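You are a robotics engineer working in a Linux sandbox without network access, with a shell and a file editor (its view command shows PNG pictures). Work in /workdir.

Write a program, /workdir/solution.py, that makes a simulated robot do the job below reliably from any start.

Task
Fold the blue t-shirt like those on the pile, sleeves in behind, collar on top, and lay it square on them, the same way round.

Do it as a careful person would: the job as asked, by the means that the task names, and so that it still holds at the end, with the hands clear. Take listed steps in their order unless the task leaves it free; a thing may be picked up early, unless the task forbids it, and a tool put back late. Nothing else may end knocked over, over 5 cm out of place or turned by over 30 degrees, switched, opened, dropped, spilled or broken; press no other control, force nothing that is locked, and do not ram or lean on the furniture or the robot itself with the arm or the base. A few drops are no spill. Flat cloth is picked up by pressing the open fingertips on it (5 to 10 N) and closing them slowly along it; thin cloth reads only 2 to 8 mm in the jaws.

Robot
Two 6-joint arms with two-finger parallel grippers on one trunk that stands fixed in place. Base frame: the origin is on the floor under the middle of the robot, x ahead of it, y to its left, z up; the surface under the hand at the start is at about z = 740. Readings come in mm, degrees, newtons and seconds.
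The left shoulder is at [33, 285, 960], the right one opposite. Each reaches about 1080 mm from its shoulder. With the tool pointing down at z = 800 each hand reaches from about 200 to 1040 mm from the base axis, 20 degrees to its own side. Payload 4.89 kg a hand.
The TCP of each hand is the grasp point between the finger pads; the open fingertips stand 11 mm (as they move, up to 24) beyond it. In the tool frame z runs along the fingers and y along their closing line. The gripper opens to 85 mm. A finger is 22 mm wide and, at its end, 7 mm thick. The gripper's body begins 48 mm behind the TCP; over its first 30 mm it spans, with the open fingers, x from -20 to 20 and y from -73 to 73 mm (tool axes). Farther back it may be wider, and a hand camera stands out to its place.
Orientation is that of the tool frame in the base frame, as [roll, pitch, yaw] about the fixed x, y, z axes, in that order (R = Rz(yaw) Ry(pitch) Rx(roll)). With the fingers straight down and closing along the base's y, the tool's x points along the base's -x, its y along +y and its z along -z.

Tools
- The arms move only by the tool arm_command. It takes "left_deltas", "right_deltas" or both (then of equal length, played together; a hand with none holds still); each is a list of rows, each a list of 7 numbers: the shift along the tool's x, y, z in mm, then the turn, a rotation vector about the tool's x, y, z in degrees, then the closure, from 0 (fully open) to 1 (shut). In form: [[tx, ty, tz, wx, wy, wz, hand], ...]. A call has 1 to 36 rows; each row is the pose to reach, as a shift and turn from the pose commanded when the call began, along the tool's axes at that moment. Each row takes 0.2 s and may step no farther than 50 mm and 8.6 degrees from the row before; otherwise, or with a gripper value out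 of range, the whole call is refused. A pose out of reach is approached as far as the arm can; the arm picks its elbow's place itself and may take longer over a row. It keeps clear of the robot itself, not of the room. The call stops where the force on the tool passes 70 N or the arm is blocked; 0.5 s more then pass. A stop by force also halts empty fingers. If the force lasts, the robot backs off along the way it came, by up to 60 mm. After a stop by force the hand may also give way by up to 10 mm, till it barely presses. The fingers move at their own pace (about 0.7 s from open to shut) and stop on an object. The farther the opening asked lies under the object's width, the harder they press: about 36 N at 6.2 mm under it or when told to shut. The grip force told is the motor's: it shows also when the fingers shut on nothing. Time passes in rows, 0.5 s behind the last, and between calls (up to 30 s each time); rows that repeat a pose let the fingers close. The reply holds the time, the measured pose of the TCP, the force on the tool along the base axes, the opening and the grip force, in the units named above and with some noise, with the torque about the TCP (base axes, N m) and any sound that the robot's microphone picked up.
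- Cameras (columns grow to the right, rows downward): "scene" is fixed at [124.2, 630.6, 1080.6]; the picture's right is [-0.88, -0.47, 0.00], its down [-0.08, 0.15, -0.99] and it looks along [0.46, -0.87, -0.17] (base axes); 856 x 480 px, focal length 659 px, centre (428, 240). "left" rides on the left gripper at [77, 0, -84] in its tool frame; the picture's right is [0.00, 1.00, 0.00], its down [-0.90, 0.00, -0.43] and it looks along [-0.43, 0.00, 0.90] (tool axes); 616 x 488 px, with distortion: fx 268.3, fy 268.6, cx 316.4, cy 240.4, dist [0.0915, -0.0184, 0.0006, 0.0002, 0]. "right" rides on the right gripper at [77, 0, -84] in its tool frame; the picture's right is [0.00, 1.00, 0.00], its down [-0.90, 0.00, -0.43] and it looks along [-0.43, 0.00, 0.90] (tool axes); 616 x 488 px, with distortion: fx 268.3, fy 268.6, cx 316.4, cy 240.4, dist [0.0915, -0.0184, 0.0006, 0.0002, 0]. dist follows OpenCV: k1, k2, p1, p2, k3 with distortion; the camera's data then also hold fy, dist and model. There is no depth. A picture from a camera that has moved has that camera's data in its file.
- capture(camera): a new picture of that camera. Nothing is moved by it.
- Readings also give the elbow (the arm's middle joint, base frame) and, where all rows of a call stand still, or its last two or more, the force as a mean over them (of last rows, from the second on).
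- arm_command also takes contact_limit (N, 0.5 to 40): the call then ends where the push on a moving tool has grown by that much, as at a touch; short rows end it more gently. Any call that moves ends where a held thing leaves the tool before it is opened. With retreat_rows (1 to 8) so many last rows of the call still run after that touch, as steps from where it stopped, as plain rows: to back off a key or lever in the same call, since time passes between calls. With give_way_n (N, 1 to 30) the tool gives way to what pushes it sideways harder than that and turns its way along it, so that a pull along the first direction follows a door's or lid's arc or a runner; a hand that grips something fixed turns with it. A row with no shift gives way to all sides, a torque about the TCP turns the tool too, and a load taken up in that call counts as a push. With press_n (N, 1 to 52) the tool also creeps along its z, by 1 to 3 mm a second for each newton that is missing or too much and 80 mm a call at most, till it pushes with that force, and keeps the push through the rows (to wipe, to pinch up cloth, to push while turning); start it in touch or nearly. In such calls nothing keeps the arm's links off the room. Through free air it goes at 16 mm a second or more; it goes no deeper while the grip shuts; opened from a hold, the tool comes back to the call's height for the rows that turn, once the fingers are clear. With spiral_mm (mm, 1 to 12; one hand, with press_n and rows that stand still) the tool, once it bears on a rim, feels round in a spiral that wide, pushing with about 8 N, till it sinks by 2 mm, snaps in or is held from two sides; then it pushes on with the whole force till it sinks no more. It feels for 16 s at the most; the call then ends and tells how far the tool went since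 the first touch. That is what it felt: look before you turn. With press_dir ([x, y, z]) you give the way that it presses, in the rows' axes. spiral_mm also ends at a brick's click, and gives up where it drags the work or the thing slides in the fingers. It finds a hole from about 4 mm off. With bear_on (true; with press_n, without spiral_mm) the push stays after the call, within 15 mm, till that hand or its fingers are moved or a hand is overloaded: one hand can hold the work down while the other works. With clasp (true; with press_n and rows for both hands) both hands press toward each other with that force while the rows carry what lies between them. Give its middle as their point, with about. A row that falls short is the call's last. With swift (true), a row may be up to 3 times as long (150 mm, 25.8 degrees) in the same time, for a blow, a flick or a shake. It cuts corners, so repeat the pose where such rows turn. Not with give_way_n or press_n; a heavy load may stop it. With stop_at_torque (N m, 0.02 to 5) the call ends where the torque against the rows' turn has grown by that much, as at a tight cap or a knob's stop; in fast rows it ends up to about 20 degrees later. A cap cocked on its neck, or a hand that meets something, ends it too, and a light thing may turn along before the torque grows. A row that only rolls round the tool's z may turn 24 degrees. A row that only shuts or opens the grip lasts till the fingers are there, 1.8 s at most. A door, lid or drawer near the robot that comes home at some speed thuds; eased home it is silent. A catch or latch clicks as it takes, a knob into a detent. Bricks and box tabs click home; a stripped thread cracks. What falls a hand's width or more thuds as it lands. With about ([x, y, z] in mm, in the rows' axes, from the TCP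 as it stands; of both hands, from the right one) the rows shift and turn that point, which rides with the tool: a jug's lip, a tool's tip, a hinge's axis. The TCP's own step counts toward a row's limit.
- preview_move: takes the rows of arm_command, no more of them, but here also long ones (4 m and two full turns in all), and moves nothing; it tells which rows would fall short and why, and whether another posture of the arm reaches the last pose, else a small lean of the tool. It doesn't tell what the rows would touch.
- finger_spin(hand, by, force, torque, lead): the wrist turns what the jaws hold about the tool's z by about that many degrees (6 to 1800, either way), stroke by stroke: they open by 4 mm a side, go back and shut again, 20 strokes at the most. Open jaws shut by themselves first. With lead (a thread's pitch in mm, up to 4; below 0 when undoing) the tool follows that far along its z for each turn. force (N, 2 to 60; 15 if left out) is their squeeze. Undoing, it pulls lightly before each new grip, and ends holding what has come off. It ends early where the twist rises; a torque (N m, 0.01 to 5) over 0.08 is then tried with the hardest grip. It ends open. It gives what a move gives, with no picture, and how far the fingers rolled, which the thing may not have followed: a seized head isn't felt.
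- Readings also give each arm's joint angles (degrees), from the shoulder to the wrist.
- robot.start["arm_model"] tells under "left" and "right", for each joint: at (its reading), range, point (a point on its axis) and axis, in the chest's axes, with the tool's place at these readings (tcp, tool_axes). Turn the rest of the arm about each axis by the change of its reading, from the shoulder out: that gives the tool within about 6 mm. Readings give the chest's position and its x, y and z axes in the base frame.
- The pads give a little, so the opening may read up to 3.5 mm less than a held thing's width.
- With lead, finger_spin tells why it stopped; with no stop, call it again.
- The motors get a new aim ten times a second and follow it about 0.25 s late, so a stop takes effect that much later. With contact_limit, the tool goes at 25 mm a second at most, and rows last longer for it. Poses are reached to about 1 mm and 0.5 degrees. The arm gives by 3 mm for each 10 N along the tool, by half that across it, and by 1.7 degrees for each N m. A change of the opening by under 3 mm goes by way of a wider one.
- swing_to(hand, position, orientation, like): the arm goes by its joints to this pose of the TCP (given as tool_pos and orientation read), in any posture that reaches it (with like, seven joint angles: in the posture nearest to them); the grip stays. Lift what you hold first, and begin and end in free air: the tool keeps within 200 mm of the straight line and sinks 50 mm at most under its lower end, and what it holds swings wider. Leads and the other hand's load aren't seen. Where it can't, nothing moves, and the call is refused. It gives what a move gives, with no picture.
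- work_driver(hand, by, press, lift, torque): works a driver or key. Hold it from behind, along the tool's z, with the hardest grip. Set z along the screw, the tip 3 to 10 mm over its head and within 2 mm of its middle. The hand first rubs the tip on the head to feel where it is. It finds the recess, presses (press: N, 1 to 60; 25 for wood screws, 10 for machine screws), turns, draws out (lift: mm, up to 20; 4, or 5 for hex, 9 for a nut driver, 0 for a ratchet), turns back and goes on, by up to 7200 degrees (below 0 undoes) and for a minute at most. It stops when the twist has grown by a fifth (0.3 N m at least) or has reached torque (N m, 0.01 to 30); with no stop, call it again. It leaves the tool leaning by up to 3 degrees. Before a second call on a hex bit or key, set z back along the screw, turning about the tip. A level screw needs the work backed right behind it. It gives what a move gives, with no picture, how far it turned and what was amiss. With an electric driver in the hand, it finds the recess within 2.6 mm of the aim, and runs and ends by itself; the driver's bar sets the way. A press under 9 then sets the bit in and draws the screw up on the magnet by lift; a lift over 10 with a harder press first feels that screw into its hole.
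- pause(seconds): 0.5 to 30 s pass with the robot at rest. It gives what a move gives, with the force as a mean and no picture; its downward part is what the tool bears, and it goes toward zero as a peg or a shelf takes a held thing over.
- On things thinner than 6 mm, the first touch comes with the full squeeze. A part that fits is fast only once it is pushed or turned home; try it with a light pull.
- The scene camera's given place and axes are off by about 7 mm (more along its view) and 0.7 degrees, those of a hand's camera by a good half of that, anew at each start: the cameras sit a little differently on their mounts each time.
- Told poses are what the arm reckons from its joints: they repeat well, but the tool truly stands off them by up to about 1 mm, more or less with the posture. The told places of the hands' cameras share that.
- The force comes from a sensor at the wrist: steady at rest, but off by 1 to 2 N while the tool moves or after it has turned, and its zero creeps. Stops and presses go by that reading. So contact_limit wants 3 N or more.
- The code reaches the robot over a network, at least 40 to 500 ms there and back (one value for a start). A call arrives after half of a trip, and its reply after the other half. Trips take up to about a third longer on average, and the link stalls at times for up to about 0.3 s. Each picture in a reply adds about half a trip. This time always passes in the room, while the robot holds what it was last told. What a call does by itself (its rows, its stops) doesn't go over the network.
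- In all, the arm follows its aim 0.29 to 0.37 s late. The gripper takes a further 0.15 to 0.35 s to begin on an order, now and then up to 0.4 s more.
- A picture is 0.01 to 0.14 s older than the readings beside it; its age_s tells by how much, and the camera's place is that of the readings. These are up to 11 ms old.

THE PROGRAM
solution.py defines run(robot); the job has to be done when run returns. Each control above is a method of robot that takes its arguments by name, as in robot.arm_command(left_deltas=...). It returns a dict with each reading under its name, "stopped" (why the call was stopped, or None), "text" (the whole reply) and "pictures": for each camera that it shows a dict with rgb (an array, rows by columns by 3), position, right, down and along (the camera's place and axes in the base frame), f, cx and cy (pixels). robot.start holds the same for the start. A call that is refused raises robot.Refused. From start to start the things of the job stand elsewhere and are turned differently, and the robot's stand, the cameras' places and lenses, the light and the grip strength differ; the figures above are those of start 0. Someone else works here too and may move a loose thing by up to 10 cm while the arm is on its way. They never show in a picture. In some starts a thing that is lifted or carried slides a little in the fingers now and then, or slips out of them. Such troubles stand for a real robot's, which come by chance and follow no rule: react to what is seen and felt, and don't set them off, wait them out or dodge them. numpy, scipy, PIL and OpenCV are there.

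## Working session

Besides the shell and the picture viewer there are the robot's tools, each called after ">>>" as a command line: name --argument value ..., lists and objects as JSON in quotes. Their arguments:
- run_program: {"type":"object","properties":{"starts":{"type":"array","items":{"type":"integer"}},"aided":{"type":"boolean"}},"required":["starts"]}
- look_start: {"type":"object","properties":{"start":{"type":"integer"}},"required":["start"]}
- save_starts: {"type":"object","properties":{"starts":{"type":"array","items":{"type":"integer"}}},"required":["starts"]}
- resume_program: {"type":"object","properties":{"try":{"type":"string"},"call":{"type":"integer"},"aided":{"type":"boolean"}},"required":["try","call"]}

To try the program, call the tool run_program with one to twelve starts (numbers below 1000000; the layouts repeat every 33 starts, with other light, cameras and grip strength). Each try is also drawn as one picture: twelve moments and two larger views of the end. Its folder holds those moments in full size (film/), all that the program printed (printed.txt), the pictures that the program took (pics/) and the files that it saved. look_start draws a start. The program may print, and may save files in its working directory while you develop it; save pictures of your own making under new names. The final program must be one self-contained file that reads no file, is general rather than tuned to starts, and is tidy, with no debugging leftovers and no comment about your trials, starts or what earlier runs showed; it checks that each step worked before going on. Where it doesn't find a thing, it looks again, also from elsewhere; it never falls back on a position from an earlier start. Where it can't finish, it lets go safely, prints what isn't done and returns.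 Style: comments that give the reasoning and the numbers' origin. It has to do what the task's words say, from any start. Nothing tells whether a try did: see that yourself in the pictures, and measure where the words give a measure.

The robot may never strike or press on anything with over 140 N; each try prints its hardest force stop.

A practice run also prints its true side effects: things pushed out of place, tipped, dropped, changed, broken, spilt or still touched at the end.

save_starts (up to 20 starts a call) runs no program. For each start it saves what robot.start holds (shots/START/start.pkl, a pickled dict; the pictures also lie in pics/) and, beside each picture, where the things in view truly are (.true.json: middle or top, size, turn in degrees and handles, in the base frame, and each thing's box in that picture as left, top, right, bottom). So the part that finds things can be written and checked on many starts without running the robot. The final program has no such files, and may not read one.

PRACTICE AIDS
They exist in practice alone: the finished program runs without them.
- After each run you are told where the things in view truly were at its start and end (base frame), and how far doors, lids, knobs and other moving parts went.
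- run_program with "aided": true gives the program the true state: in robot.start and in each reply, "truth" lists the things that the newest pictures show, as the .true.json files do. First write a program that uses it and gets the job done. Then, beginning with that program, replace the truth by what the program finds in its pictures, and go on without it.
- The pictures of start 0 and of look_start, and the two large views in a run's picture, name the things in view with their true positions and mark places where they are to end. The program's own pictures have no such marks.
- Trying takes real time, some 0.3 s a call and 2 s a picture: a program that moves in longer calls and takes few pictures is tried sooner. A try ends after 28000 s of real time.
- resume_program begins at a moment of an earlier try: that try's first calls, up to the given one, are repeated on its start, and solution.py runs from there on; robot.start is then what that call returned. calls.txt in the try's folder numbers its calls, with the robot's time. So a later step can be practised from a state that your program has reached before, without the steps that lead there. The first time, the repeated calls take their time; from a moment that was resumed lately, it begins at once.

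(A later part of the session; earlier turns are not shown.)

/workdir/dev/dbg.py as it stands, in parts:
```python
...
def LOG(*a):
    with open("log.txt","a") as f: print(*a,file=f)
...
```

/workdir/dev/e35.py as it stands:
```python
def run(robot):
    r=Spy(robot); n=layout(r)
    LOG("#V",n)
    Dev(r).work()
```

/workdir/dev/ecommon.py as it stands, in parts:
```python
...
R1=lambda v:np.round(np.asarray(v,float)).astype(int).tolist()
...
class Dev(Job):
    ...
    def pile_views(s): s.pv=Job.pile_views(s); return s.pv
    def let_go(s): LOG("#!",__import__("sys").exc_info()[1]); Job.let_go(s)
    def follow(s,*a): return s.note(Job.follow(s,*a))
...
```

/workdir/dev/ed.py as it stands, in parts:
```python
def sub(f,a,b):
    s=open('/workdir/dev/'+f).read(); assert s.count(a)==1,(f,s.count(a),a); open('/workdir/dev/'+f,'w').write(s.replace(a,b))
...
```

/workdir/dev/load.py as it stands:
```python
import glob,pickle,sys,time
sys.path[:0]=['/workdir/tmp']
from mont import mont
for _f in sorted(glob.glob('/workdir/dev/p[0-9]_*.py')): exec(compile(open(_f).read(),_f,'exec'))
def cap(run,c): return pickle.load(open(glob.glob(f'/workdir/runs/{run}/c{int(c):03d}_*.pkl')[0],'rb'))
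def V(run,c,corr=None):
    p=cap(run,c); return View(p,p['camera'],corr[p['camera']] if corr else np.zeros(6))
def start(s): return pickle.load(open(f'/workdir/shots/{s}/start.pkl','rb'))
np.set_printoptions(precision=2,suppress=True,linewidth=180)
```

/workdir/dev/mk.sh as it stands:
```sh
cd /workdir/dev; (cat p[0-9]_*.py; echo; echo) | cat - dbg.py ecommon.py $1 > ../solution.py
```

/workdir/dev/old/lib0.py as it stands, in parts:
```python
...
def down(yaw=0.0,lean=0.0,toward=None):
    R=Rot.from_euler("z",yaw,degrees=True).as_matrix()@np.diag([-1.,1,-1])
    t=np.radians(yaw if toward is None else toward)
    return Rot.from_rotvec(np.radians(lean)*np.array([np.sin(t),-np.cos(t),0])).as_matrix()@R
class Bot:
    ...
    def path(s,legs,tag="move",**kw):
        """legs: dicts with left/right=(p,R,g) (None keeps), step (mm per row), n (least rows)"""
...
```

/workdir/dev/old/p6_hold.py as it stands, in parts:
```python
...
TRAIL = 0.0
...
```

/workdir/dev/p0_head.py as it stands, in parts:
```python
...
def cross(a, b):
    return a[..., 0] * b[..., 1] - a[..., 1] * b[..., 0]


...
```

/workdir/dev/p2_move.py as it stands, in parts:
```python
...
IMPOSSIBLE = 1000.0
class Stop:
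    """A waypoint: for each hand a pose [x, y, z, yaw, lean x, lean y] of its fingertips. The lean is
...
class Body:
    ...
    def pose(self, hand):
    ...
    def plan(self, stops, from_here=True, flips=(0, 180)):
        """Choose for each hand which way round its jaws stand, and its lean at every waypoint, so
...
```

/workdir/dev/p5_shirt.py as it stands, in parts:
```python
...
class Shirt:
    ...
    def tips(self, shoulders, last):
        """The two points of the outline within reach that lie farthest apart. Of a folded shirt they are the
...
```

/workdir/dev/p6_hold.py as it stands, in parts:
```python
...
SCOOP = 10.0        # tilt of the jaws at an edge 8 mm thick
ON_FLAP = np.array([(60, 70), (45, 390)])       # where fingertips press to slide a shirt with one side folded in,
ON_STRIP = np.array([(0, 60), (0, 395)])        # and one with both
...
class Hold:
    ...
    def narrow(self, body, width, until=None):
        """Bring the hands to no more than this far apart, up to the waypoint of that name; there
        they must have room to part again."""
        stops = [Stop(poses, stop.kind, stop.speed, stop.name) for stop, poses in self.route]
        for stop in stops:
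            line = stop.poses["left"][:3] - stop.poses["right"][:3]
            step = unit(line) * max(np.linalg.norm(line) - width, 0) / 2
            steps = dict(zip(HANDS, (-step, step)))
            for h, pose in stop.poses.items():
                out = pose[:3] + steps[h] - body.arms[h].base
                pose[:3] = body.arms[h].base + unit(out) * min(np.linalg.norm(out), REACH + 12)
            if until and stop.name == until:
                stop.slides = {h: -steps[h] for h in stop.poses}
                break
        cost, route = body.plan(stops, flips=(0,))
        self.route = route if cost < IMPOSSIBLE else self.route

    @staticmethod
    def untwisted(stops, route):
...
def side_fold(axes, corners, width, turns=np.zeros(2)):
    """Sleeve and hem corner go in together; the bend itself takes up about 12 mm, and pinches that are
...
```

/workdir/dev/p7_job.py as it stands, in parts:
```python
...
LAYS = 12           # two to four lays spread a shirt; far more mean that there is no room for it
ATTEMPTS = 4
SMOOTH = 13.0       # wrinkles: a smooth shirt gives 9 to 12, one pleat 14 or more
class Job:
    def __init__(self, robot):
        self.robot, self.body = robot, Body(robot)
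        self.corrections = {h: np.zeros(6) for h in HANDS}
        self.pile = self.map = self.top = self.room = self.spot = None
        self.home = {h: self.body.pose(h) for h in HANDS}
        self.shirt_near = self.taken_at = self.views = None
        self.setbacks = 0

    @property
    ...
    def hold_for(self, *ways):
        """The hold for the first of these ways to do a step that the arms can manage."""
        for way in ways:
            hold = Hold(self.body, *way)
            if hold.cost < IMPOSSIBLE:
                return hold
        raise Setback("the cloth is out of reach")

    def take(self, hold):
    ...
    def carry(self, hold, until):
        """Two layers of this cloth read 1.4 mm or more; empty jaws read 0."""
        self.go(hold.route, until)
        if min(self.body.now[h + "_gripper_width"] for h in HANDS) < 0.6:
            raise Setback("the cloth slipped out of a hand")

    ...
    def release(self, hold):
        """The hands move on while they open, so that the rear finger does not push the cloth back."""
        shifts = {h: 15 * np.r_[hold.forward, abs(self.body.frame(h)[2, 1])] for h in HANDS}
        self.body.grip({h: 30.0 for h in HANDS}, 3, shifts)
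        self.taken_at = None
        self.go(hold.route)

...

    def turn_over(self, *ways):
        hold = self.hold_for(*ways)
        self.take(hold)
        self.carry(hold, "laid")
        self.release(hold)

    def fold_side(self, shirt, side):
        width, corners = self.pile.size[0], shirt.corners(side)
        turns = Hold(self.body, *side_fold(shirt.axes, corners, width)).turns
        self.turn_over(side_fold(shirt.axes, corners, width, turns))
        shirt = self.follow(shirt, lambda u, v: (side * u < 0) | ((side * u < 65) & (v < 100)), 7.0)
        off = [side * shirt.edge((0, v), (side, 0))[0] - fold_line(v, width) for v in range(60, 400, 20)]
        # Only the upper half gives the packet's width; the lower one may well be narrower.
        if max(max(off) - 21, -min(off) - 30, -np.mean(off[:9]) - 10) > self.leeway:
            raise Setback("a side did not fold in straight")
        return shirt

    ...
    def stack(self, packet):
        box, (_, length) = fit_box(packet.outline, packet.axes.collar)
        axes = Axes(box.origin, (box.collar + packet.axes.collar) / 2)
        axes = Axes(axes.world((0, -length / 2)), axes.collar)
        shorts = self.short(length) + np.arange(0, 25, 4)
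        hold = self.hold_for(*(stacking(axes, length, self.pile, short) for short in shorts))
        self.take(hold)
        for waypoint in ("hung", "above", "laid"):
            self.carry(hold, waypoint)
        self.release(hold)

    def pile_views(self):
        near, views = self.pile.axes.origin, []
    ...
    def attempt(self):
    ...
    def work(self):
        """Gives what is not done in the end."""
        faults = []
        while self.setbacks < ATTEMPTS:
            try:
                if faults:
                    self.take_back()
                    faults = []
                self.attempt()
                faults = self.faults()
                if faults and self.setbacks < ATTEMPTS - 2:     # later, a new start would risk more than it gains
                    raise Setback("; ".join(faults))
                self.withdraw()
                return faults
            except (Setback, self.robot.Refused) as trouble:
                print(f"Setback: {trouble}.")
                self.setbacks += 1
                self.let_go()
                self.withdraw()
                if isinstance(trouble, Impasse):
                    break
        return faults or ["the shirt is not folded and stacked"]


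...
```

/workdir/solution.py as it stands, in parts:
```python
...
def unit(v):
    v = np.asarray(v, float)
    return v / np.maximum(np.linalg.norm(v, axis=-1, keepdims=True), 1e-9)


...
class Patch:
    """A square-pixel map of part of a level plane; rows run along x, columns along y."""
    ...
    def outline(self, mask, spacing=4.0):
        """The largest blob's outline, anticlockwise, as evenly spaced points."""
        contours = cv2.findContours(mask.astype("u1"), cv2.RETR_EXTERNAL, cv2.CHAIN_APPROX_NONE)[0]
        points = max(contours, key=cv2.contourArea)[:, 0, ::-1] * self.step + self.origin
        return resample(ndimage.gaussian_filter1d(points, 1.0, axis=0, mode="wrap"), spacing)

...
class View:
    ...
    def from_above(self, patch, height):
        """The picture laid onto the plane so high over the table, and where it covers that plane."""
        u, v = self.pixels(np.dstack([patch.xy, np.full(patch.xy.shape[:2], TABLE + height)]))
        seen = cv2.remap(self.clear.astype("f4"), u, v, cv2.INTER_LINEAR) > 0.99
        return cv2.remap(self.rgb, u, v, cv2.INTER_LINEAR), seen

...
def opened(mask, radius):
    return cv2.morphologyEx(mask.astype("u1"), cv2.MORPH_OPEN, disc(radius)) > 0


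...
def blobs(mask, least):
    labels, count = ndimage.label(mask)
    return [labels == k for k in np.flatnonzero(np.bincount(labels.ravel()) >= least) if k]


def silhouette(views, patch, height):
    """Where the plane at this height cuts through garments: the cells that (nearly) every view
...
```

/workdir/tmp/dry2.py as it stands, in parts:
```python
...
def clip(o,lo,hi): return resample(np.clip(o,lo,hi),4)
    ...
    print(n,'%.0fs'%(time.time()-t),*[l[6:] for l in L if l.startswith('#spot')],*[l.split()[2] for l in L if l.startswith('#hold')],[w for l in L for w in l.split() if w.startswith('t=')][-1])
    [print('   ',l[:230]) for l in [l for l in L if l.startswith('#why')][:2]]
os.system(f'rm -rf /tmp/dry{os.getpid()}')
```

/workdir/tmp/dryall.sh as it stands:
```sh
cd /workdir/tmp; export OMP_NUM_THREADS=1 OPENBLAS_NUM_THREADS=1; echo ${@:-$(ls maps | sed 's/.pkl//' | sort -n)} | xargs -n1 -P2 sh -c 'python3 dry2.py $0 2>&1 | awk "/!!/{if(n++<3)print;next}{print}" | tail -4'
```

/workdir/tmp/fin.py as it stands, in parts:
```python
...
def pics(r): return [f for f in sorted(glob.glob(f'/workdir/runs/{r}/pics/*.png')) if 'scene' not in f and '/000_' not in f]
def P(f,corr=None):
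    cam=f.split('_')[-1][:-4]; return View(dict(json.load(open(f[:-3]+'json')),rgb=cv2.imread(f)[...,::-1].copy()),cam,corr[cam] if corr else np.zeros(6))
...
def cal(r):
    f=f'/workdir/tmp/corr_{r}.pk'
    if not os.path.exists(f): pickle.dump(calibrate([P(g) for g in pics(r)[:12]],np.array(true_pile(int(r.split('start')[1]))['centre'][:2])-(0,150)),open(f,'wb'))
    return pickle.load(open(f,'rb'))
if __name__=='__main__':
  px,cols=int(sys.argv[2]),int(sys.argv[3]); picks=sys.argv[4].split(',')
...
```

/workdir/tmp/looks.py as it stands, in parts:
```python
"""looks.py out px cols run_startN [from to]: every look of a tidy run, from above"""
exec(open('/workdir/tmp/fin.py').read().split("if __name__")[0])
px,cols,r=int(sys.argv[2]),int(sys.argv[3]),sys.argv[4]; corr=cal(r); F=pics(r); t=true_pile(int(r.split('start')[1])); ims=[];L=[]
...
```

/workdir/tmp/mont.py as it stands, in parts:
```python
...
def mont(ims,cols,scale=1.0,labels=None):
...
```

View /workdir/tmp/a.png

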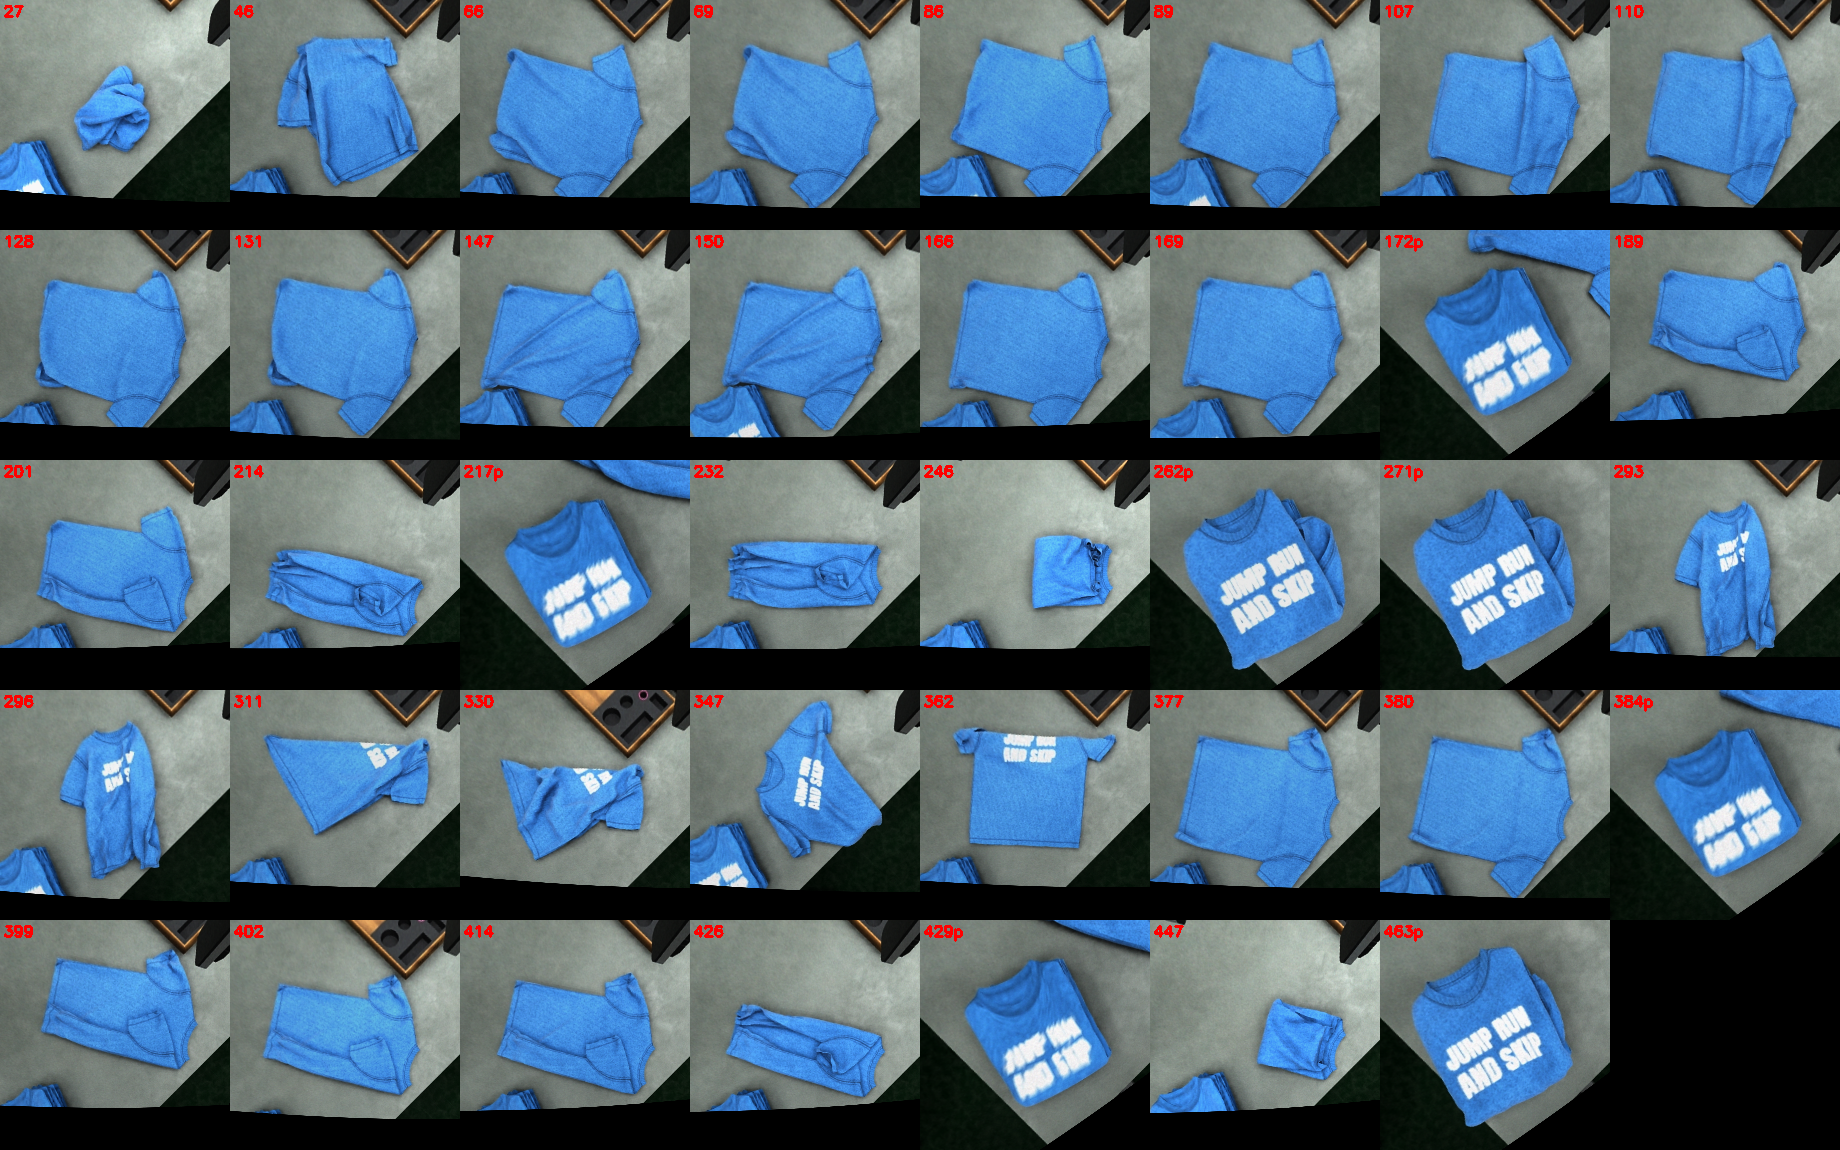

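```bash
cd /workdir/dev; cd ../tmp; cat hc.py; for r in 034 035 036 037 038 039 040; do python3 hc.py $r 2>/dev/null | head -4 | sed "s/^/$r /"; done
```

```text
"""hem corners: strip -> packet -> pile"""
exec(open('/workdir/dev/load.py').read())
import re
rows=[]
for pat in sys.argv[1:]:
  for d in sorted(glob.glob(f'/workdir/runs/{pat}*')):
    L=open(d+'/log.txt').read().split('\n'); C=[l for l in L if l.startswith('#corners')]
    if not C: continue
    fin=np.array(eval(C[-1][9:].split('] [')[0]+']')); S=[i for i,l in enumerate(L) if l.startswith('#shirt')]
    def st(i):
        s=pickle.load(open(d+'/s%03d.pk'%int(L[i].split()[1]),'rb')); sh=Shirt(s['outline'],False,Axes(s['origin'],s['collar']))
        t=[l for l in L[:i] if 'own_corners' in l][-1]; c=np.array(eval(t[t.index('{'):])['own_corners']); return sh,np.c_[sh.axes.local(c[:,:2]),c[:,2]-740]
    (s1,c1),(s2,c2)=st(S[-2]),st(S[-1]); t=[l for l in L if 'own_corners' in l][-1]; z=np.array(eval(t[t.index('{'):])['own_corners'])[:,2]
    H=[i for i,l in enumerate(L) if l.startswith('#hold')]; W=[eval(l[7:]) for l in L if l.startswith('#width')]
    D=np.array(eval(L[H[-2]][L[H[-2]].index('[('):])[0][1],float); du=s1.axes.local(D[:,:2])[:,0]
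    E=np.array(eval(L[H[-1]][L[H[-1]].index('[('):])[0][1],float); eu=s2.axes.local(E[:,:2])[:,0]
    for k,sd in((0,-1),(1,1)):
        j=np.argmax(sd*du); m=np.argmax(sd*eu)
        rows.append((-sd*fin[k,0],d[-3:],'AB'[k],z[k],fin[k,1],[sd*s1.edge((0,v),(sd,0))[0] for v in(280,370,410)],c1[k]*[sd,1,1],W[-2][j],sd*du[j],c2[k]*[sd,1,1],W[-1][m],sd*(E[m,4:]@s2.axes.u)))
rows.sort(key=lambda r:-r[0]); I=lambda v:' '.join('%3d'%x for x in v)
for r in rows[:14]+rows[-8:]: print('%3d %s%s z%d v%d | fold %s | corner %s | pinch %.1f u%d | packet %s | g %.1f lean %d'%(*r[:5],I(r[5]),I(r[6]),r[7],r[8],I(r[9]),r[10],r[11]))
X=np.array([[r[0],*r[5],*r[6],r[7],r[8],*r[9],r[10],r[11]] for r in rows]); print(len(X),X.mean(0).round(),X.std(0).round(),np.corrcoef(X.T)[0].round(2),sep='\n')
034 114 451A z790 v-52 | fold  99  99  97 | corner  50 408  11 | pinch 2.7 u77 | packet  46  35  16 | g 7.6 lean -16
034 108 436A z796 v-50 | fold  84  69  76 | corner  31 421  11 | pinch 2.9 u54 | packet  28  23  23 | g 6.4 lean 20
034 100 446A z801 v-68 | fold  96  84  80 | corner  52 422  19 | pinch 2.8 u69 | packet  35  41  15 | g 7.1 lean -8
034  85 432A z805 v-12 | fold  97  94  90 | corner  45 411   9 | pinch 4.5 u70 | packet  36  48   8 | g 8.0 lean -4
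035 119 436A z763 v-32 | fold  83  69  65 | corner  26 419  11 | pinch 2.0 u47 | packet  35  69   9 | g 8.8 lean 16
035  93 459B z803 v-27 | fold  96  95  89 | corner  55 399  18 | pinch 3.6 u70 | packet  55  36  17 | g 7.2 lean -12
035  91 453A z805 v-49 | fold  79  65  57 | corner  51 423  19 | pinch 3.2 u46 | packet  50  30  27 | g 8.1 lean 20
035  88 459A z809 v-26 | fold  80  72  66 | corner  33 418  12 | pinch 2.1 u47 | packet  59  83  10 | g 6.0 lean -11
036 107 519B z797 v-37 | fold  96  91  91 | corner  32 425  18 | pinch 3.2 u71 | packet  24  21  13 | g 6.5 lean -3
036  95 525A z801 v-60 | fold  92  91  92 | corner  44 428  21 | pinch 7.2 u72 | packet  49  12  15 | g 7.2 lean -11
036  73 519A z806 v-43 | fold  88  89  90 | corner  42 410  12 | pinch 3.2 u70 | packet  43  24   8 | g 6.8 lean -15
036  64 520B z808 v-43 | fold  96  88  88 | corner  37 419  15 | pinch 3.5 u68 | packet  45  35  12 | g 8.5 lean -11
037  79 541B z804 v-14 | fold  97  93  92 | corner  41 431  19 | pinch 2.0 u73 | packet  45  44  17 | g 8.8 lean -11
037  59 531B z807 v-58 | fold  88  87  84 | corner  21 428  18 | pinch 2.9 u65 | packet  31  17  16 | g 7.9 lean -28
037  55 535A z808 v-48 | fold  95  86  83 | corner  43 417  24 | pinch 2.9 u63 | packet  21  50  16 | g 9.1 lean -4
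037  46 537A z813 v-50 | fold  81  75  69 | corner  20 428  17 | pinch 2.3 u49 | packet  19  44   6 | g 8.2 lean -11
038  79 583A z804 v-62 | fold  89  77  75 | corner  15 420   9 | pinch 3.1 u42 | packet  38  15  22 | g 7.3 lean -4
038  73 583B z806 v-78 | fold  89  92  91 | corner  46 415  10 | pinch 3.1 u71 | packet  45  31   9 | g 8.1 lean -47
038  72 579A z815 v-58 | fold  85  71  70 | corner  47 424  16 | pinch 2.3 u54 | packet  36  37  23 | g 7.6 lean -3
038  71 572A z809 v-61 | fold  91  94  95 | corner  54 415  20 | pinch 2.6 u75 | packet  42  27   7 | g 8.3 lean -11
039 101 617A z794 v-74 | fold  92  89  84 | corner  46 426  17 | pinch 2.6 u63 | packet  39  22   9 | g 8.3 lean -23
039  92 601B z801 v-56 | fold  82  77  69 | corner  66 425   6 | pinch 2.8 u64 | packet  55  47  22 | g 8.4 lean -11
039  68 604B z807 v-68 | fold  86  73  70 | corner  63 410  17 | pinch 6.5 u50 | packet  69  17  12 | g 7.2 lean 0
039  64 596B z810 v-60 | fold  86  82  81 | corner  33 406  23 | pinch 5.5 u61 | packet  33  30   7 | g 7.2 lean -16
040  81 631A z809 v-56 | fold  81  80  85 | corner  20 425  15 | pinch 4.0 u65 | packet  56  31  11 | g 8.3 lean -12
040  64 630A z808 v-75 | fold  92  80  73 | corner   8 419  10 | pinch 3.0 u54 | packet   5  40   4 | g 8.0 lean -11
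040  55 628B z809 v-56 | fold  99  91  88 | corner  17 420  18 | pinch 4.0 u68 | packet  50  70   8 | g 6.8 lean -12
040  54 651B z812 v-57 | fold 100  92  88 | corner  27 422  26 | pinch 6.8 u68 | packet  31  33   6 | g 8.5 lean -11
```

```bash
cd /workdir/tmp; cat > z.py <<'EOF'
exec(open('/workdir/tmp/fin.py').read().split("if __name__")[0])
ims=[];L=[];px=360
for arg in sys.argv[2:]:
  r,ks=arg.split(':'); corr=cal(r); F=pics(r)
  for k in map(int,ks.split(',')):
    i=[int(os.path.basename(f)[:3]) for f in F].index(k) if k>0 else len(F)+2*k
    v=[P(F[i],corr),P(F[i+1],corr)]; c=[]
    for w in v:
        ray=w.axes@unit([0,-.28,1]); c.append((w.position+ray*(740-w.position[2])/ray[2])[:2])
    p=Patch(np.mean(c,0),330,2.); m=min(blobs(opened(silhouette(v,p,8)[0],3),3000),key=lambda b:np.linalg.norm(p.xy[b].mean(0)-np.mean(c,0))); o=p.outline(m); half=np.ptp(o,axis=0).max()/2+25
    im=v[1].from_above(Patch((o.min(0)+o.max(0))/2,half,2*half/px),8)[0][:px,:px]; g=np.percentile(im[...,2],92); ims.append((np.clip(im/g,0,1.05)**2*228).astype('u1')[::-1,::-1,::-1].copy()); L.append(r[-3:]+' '+str(k))
cv2.imwrite('a.png',mont(ims,int(sys.argv[1]),1,L))
EOF
rm -f a.png; python3 z.py 5 042_start703:214,232,246,426,447 042_start695:-7,-3 042_start700:-7,-4,-3; cd ../dev; sh mk.sh e35.py; cd ../tmp; ROUTE=turn_over SEED=1 python3 dry2.py 10 | cut -c1-150; ROUTE=stack SEED=1 python3 dry2.py 10 | cut -c1-150;  cat ../dev/p[0-9]_*.py > ../solution.py
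```

```text
None free [[815, 148, 1113, 7, 2, -12], [814, -158, 1119, -13, 3, 12]]
None free [[810, 156, 1077, 16, 3, -12], [790, -146, 1083, -24, 5, 11]]
None free [[806, 164, 1042, 25, 5, -11], [766, -133, 1047, -35, 7, 10]]
None free [[801, 171, 1007, 34, 7, -10], [742, -121, 1011, -46, 9, 8]]
None free [[796, 179, 971, 43, 8, -9], [718, -108, 975, -57, 0, 0]]
None free [[791, 186, 936, 52, 0, 0], [693, -96, 938, -68, 0, 0]]
None free [[786, 194, 901, 61, 0, 0], [669, -83, 902, -79, 0, 0]]
None free [[781, 202, 865, 70, 0, 0], [645, -71, 866, -90, 0, 0]]
over pinch [[777, 209, 830, 78, 0, 0], [621, -58, 830, -102, 0, 0]]
down pinch [[777, 209, 740, 78, 0, 0], [621, -58, 740, -102, 0, 0]]
None low [[808, 195, 757, 83, 0, 0], [680, -69, 792, -97, 0, 0]]
None low [[828, 190, 778, 92, 0, 0], [747, -82, 851, -88, 0, 0]]
None low [[840, 187, 779, 98, 0, 0], [787, -89, 853, -82, 0, 0]]
None low [[860, 181, 763, 107, 0, 0], [854, -101, 793, -73, 0, 0]]
laid low [[872, 178, 752, 113, 0, 0], [892, -108, 752, -67, 0, 0]]
None low [[910, 170, 757, 110, 0, 0], [916, -113, 822, -70, 11, 4]]
None low [[934, 165, 827, 110, 11, 4], [941, -118, 892, -70, 11, 4]]
None free [[846, 107, 1064, -10, 10, -14], [858, -172, 1068, 5, 11, 13]]
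None free [[867, 110, 1030, -18, 8, -15], [880, -175, 1034, 12, 9, 14]]
None free [[887, 114, 997, -26, 5, -16], [903, -179, 1000, 19, 7, 15]]
None free [[908, 117, 964, -34, 13, -23], [926, -183, 966, 26, 16, 21]]
None free [[929, 121, 930, -42, 18, -16], [949, -186, 932, 33, 20, 13]]
None free [[950, 124, 897, -50, 15, -18], [972, -190, 898, 40, 18, 15]]
None free [[971, 128, 863, -58, 13, -20], [994, -193, 864, 47, 16, 18]]
over pinch [[992, 131, 830, -66, 12, -25], [1017, -197, 830, 54, 16, 23]]
down pinch [[992, 131, 745, -66, 10, -22], [1017, -197, 745, 54, 14, 20]]
None low [[957, 124, 754, -69, 16, -7], [967, -177, 786, 51, 8, 9]]
None low [[941, 126, 770, -77, 12, 3], [910, -163, 837, 43, 9, 8]]
None low [[932, 127, 772, -82, 12, 2], [875, -156, 839, 38, 0, 0]]
None low [[916, 129, 760, -90, 12, 0], [818, -142, 787, 30, 0, 0]]
laid low [[907, 130, 752, -95, 0, 0], [786, -135, 752, 25, 0, 0]]
None low [[869, 138, 757, -92, 0, 0], [761, -130, 822, 28, 0, 0]]
None low [[844, 143, 827, -92, 0, 0], [737, -125, 892, 28, 0, 0]]
Setback: the cloth is out of reach.
None free [[820, 149, 1116, 5, 2, -24], [815, -155, 1123, 7, 11, 13]]
None free [[819, 157, 1084, 12, 3, -12], [791, -139, 1090, 14, 9, 15]]
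None free [[819, 165, 1053, 19, 4, -11], [768, -123, 1058, 22, 7, 16]]
None free [[819, 173, 1021, 26, 5, -11], [745, -107, 1025, 30, 4, 16]]
None free [[818, 181, 989, 32, 6, -10], [721, -91, 993, 38, 9, 7]]
None free [[818, 189, 957, 39, 8, -9], [698, -75, 960, 46, 8, 9]]
None free [[817, 197, 925, 46, 0, 0], [675, -59, 928, 54, 7, 10]]
None free [[817, 205, 894, 52, 0, 0], [651, -43, 895, 62, 6, 11]]
None free [[817, 213, 862, 59, 0, 0], [628, -27, 863, 70, 4, 11]]
over pinch [[816, 220, 830, 66, 0, 0], [605, -11, 830, 78, 1, 4]]
down pinch [[816, 220, 740, 66, 0, 0], [605, -11, 743, 78, 3, 12]]
None low [[844, 200, 757, 70, 0, 0], [659, -30, 790, 82, 0, 0]]
None low [[862, 190, 778, 78, 0, 0], [719, -55, 846, 90, 0, 0]]
None low [[873, 185, 779, 84, 0, 0], [755, -70, 848, 96, 0, 0]]
None low [[892, 175, 763, 93, 0, 0], [815, -96, 791, 105, 0, 0]]
laid low [[902, 169, 752, 98, 0, 0], [848, -110, 752, 110, 0, 0]]
None low [[938, 153, 757, 95, 12, 1], [871, -120, 822, 107, 0, 0]]
None low [[960, 143, 827, 95, 12, 1], [894, -130, 892, 107, 11, 3]]
None free [[842, 107, 1068, 11, 5, -24], [830, -163, 1067, 7, 10, 13]]
None free [[865, 105, 1034, 24, 10, -22], [850, -171, 1034, 15, 8, 15]]
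None free [[889, 104, 1000, 37, 5, -26], [869, -180, 1000, 24, 6, 16]]
None free [[913, 103, 966, 50, 11, -25], [889, -188, 966, 32, 4, 17]]
None free [[937, 101, 932, 63, 16, -22], [909, -196, 932, 41, 9, 8]]
None free [[961, 100, 898, 76, 17, -29], [928, -204, 898, 49, 8, 9]]
None free [[985, 99, 864, 89, 11, -36], [948, -213, 864, 57, 6, 10]]
over pinch [[1009, 97, 830, 102, 10, -47], [967, -221, 830, 66, 7, 15]]
down pinch [[1009, 97, 749, 102, 11, -51], [967, -221, 743, 66, 5, 11]]
None low [[974, 98, 754, 98, 15, -22], [914, -196, 790, 62, 0, 0]]
None low [[959, 103, 770, 89, 12, -12], [855, -168, 847, 53, 0, 0]]
None low [[950, 106, 772, 83, 12, -2], [820, -151, 849, 47, 0, 0]]
None low [[934, 112, 760, 73, 11, -4], [761, -123, 792, 37, 0, 0]]
laid low [[926, 115, 754, 68, 11, -5], [728, -108, 752, 32, 0, 0]]
None low [[890, 131, 757, 70, 0, 0], [705, -98, 822, 34, 0, 0]]
None low [[868, 141, 827, 70, 0, 0], [682, -87, 892, 34, 0, 0]]
None free [[829, 111, 1075, -4, -2, -24], [811, -121, 1074, 17, 8, 15]]
None free [[840, 113, 1048, -6, -3, -24], [811, -86, 1048, 35, 3, 17]]
None free [[852, 116, 1021, -8, -3, -24], [811, -52, 1021, 53, 7, 10]]
None free [[863, 119, 994, -11, 7, -26], [812, -18, 994, 71, 4, 11]]
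None free [[874, 121, 967, -13, 6, -26], [812, 16, 967, 89, 12, 12]]
None free [[886, 124, 940, -15, 5, -26], [812, 50, 940, 107, 23, 7]]
None free [[897, 126, 913, -17, 4, -26], [812, 85, 913, 125, 27, 4]]
None free [[908, 129, 886, -20, 3, -27], [813, 119, 886, 144, 34, 5]]
None free [[920, 132, 859, -22, 2, -27], [813, 153, 859, 162, 49, -4]]
over pinch [[931, 134, 832, -24, 3, -12], [813, 187, 832, 180, 44, -10]]
down pinch [[931, 134, 744, -24, 0, -11], [813, 187, 750, 180, 44, -10]]
None low [[901, 67, 812, -24, 1, -27], [792, 117, 813, 180, 36, 12]]
None free [[882, 25, 853, -23, 1, -27], [773, 74, 854, 181, 36, 12]]
None low [[863, -18, 893, -23, 2, -27], [753, 31, 895, 181, 36, 13]]
None low [[841, -68, 896, -23, 2, -27], [731, -20, 898, 181, 36, 13]]
None free [[822, -111, 856, -23, 2, -27], [711, -63, 857, 181, 36, 13]]
None low [[803, -154, 816, -22, 2, -27], [692, -106, 816, 182, 36, 13]]
laid low [[782, -201, 765, -22, 2, -27], [671, -154, 767, 182, 36, 13]]
None low [[771, -224, 830, -22, 2, -27], [661, -177, 830, 182, 36, 1]]
10 142s [805, -219] 250.0 cpu 61.6 12.3 79.8 2.4 @258 0.5 25.5 @250 1.7 29.0 21.6 23.6 3.9 @245 0.6 35.2 50.9 8.1 t=353.0
Setback: the cloth is out of reach.
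None free [[796, 83, 1071, -5, -1, -12], [803, -135, 1071, 18, -4, 11]]
None free [[786, 70, 1037, -7, -2, -12], [808, -125, 1037, 38, 0, 0]]
None free [[777, 56, 1004, -10, -2, -12], [813, -114, 1004, 57, 0, 0]]
None free [[767, 42, 970, -13, -3, -12], [818, -104, 970, 77, 0, 0]]
None free [[758, 29, 936, -16, 8, -15], [823, -93, 936, 96, 0, 0]]
None free [[748, 15, 902, -19, 7, -15], [828, -83, 902, 116, 0, 0]]
None free [[739, 1, 869, -22, 7, -16], [833, -73, 869, 136, 0, 0]]
over pinch [[729, -12, 835, -25, 7, -14], [838, -62, 835, 155, -4, -9]]
down pinch [[729, -12, 746, -25, 3, -12], [838, -62, 746, 155, -8, -7]]
None free [[711, -52, 812, -25, 11, -5], [820, -102, 812, 155, -11, 5]]
None low [[692, -92, 881, -25, 11, -5], [802, -142, 881, 155, -11, 5]]
None free [[671, -140, 924, -25, 11, -5], [780, -189, 924, 155, -11, 5]]
None low [[649, -187, 967, -25, 11, -5], [758, -237, 967, 155, -11, 5]]
hung low [[649, -187, 1045, -25, 11, -5], [758, -237, 1045, 155, -11, 5]]
None free [[647, -78, 1045, -34, 10, -7], [745, -144, 1045, 146, -10, 7]]
None low [[644, 30, 1045, -43, 9, -8], [732, -51, 1045, 137, -9, 8]]
None free [[643, 136, 1045, -52, 7, -9], [717, 43, 1045, 128, -7, 9]]
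above low [[643, 243, 1045, -61, 6, -10], [702, 138, 1045, 119, 5, 16]]
None low [[643, 243, 1005, -61, 6, -10], [702, 138, 1005, 119, 5, 16]]
None low [[627, 234, 969, -61, 6, -10], [686, 129, 969, 119, -6, 10]]
None low [[544, 187, 926, -61, 6, -10], [602, 82, 926, 119, -6, 10]]
None free [[509, 168, 872, -61, 6, -10], [568, 63, 872, 119, -6, 10]]
laid low [[475, 149, 819, -61, 6, -10], [534, 44, 819, 119, -6, 10]]
None low [[446, 133, 834, -61, 6, -10], [505, 28, 834, 119, -6, 10]]
None low [[425, 121, 904, -61, 6, -10], [483, 16, 904, 119, -6, 10]]
10 148s [805, -219] 250.0 cpu 60.9 12.3 79.8 2.4 @258 0.5 25.5 @250 1.7 29.0 21.6 23.6 3.9 @245 0.6 35.2 50.9 8.1 t=353.0
```

View /workdir/tmp/a.png

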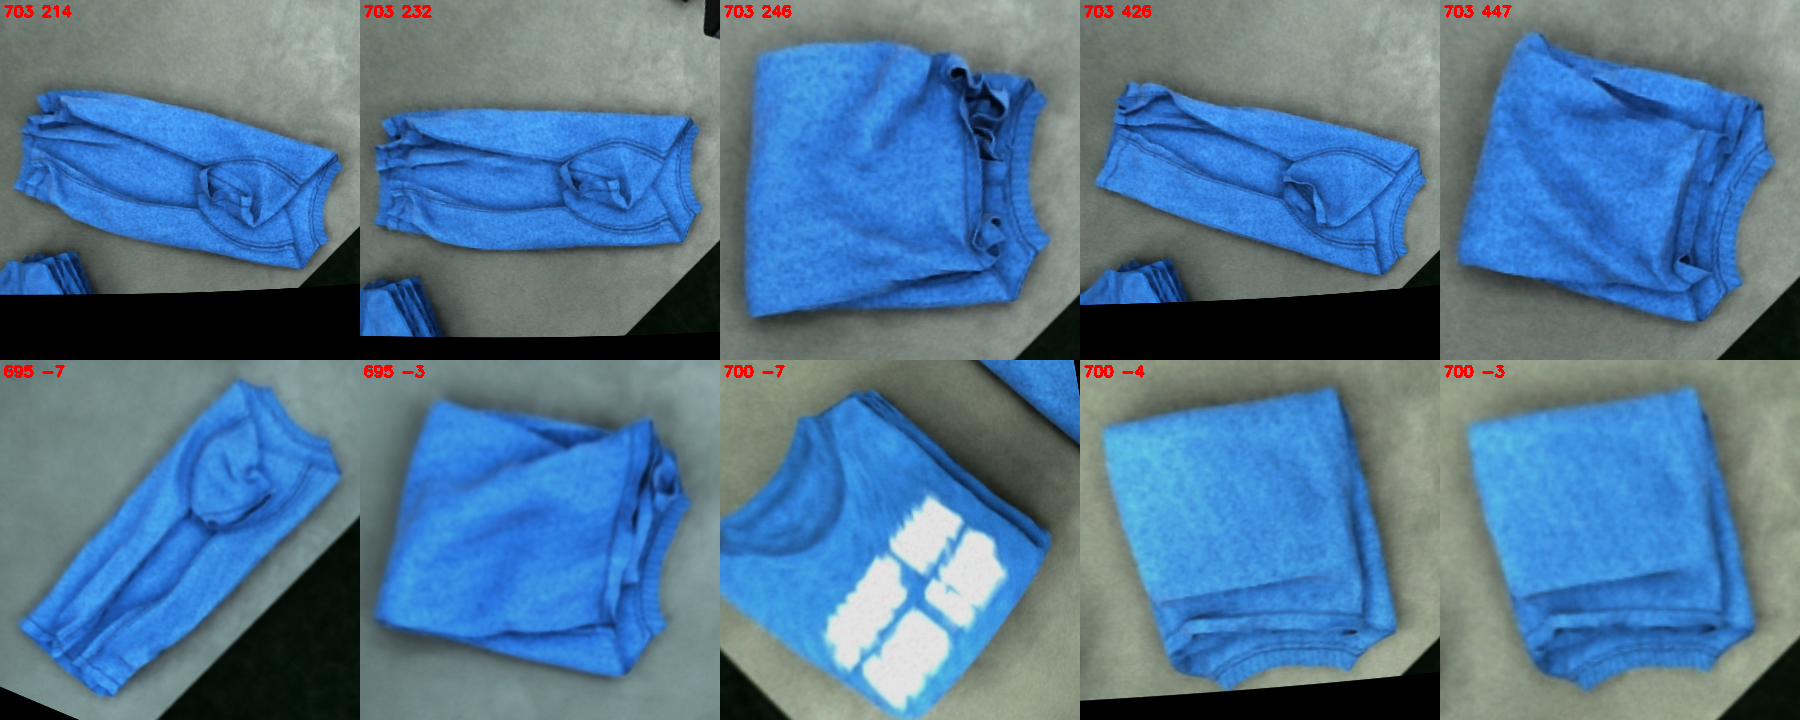

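```bash
cd /workdir/dev; for f in $(ls -d ../runs/0*_start* | awk -F_ '!s[$1]++'); do echo -n "$(basename $f | cut -c1-3): "; grep -h -m1 '^Leg = ' $f/solution.py || echo; done | awk '{k=$0; sub(/^[0-9]+: /,"",k)} k!=p{print} {p=k}'
```

```text
022: Leg = namedtuple("Leg", "points height kind speed name", defaults=("low", 150.0, None))
023: Leg = namedtuple("Leg", "points height kind speed name trail", defaults=("low", 150.0, None, 0.0))
026: Leg = namedtuple("Leg", "points height kind speed name", defaults=("low", 150.0, None))grep: ../runs/002_start2/solution.py: No such file or directory
```

```bash
cd /workdir/dev
cat > /tmp/e.py <<'EOF'
from ed import *
f='p6_hold.py'
sub(f,'''        stops = [Stop(poses, stop.kind, stop.speed, stop.name) for stop, poses in self.route]
        for stop in stops:
            line =''','''        stops = self.rest()
        for stop in stops:
            line =''')
sub(f,'''                break
        cost, route = body.plan(stops, flips=(0,))
        self.route = route if cost < IMPOSSIBLE else self.route
''','''                break
        self.route = [(stop, stop.poses) for stop in stops]
        self.replan(body, stops)

    def trail(self, body, hand):
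        """Let this hand lead with its wrist as it comes down. An edge that is turned over in upright
        fingers may fall back on itself; from slanting ones it slides off forward."""
        stops = self.rest()
        for k, stop in enumerate(stops):
            lean = stop.poses[hand][4:]
            lean += min((k + 1) / 4, 1) * (-TRAIL * self.forward - lean)
        self.replan(body, stops)

    def rest(self):
        """What is left of the route, as waypoints to change and plan anew."""
        return [Stop({h: poses[h].copy() for h in poses}, stop.kind, stop.speed, stop.name) for stop, poses in self.route]

    def replan(self, body, stops):
        cost, route = body.plan(stops, flips=(0,))
        self.route = route if cost < IMPOSSIBLE else self.route
''')
sub(f,'''ON_FLAP =''','''TRAIL = 45.0        # lean of a hand that lays a flap down; with more, its knuckles near the table
ON_FLAP =''')
f='p7_job.py'
sub(f,'''    def turn_over(self, *ways):
        hold = self.hold_for(*ways)
        self.take(hold)
''','''    def turn_over(self, *ways, trailing=False):
        hold = self.hold_for(*ways)
        self.take(hold)
        if trailing:
            hold.trail(self.body, hold.pinches[1][0])
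''')
sub(f,"self.turn_over(side_fold(shirt.axes, corners, width, turns))","self.turn_over(side_fold(shirt.axes, corners, width, turns), trailing=True)")
sub(f,"ATTEMPTS = 4","ATTEMPTS = 5")
sub(f,"        self.setbacks = 0\n","        self.setbacks, self.stacked = 0, False\n")
sub(f,'''            self.carry(hold, waypoint)
        self.release(hold)
''','''            self.carry(hold, waypoint)
        self.stacked = True
        self.release(hold)
''')
sub(f,'''                    faults = []
                self.attempt()
''','''                    faults, self.stacked = [], False
                if not self.stacked:
                    self.attempt()
''')
sub('ecommon.py','''    def let_go(s)''','''    def release(s,hold):
        LOG("#rel",_insp.stack()[2].function,[R1([s.body.pose(h)[4:]@hold.forward,cross(hold.forward,s.body.pose(h)[4:])]) for h,_,_ in hold.pinches]); Job.release(s,hold)
    def let_go(s)''')
EOF
PYTHONPATH=. python3 /tmp/e.py; printf 'def run(robot):\n    global ATTEMPTS,LAYS\n    ATTEMPTS,LAYS=1,9\n    r=Spy(robot); n=layout(r)\n    LOG("#V",n)\n    Dev(r).work()\n' > e36.py; sh mk.sh e36.py; cd ../tmp; sed -i "s|^    \[print('   ',l\[:230\])|    os.environ.get('REL') and print('   ',*[l[14:] for l in L if l.startswith('#rel fold_side')])\n&|" dry2.py; REL=1 SEED=2 timeout 570 sh dryall.sh 0 5 7 13 22 23 24 26 31 10
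```

```text
0 10s [687, -271] 280.0 cpu 1.2 1.6 4.1 1.2 1.2 @220 0.9 4.9 8.7 t=161.8
     [[0, 0], [-43, 0]]  [[0, 0], [-43, -2]]
5 12s [779, -489] 290.0 cpu 1.0 9.1 3.4 1.3 5.3 @220 1.2 6.2 10.8 t=168.4
     [[0, 0], [-43, 2]]  [[0, 0], [-43, 1]]
13 10s [722, -421] 290.0 cpu 0.9 3.6 5.9 1.1 1.2 @220 1.0 7.8 8.1 t=166.0
     [[0, 0], [-43, 1]]  [[0, 0], [-43, -1]]
7 33s [632, -226] 230.0 cpu 3.6 4.6 19.3 1.6 @225 0.5 2.0 @190 3.5 24.4 7.0 t=175.4
     [[0, 0], [-13, 20]]  [[0, 0], [-43, -1]]
23 29s [701, -401] 270.0 cpu 1.6 4.9 5.9 1.3 5.1 @230 0.8 5.9 7.9 t=166.8
     [[0, 0], [-27, -4]]  [[0, 0], [-38, 1]]
24 33s [756, -478] 290.0 cpu 1.1 6.0 16.9 2.2 1.2 @200 1.3 6.9 4.9 t=167.4
     [[0, 0], [-43, 0]]  [[0, 0], [-43, -2]]
26 14s [515, 79] 100.0 cpu 1.1 6.1 4.3 1.3 1.1 @160 1.1 3.4 5.3 t=161.2
     [[0, 0], [-43, 0]]  [[0, 0], [-43, 2]]
22 107s [612, 104] 230.0 cpu 6.9 33.0 8.2 20.8 7.5 @160 10.2 20.0 65.1 t=174.0
     [[0, 0], [-32, 10]]  [[0, 0], [-43, -2]]
31 72s [894, -324] 280.0 cpu 34.4 12.4 66.3 1.6 @277 0.6 9.7 14.1 65.7 t=172.2
     [[0, 0], [-21, -12]]  [[0, 0], [-43, -3]]
10 84s [805, -219] 250.0 cpu 33.7 12.3 79.8 2.3 @254 0.5 31.9 48.1 18.7 t=177.8
     [[0, 0], [-6, 10]]  [[0, 0], [-36, -3]]
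```

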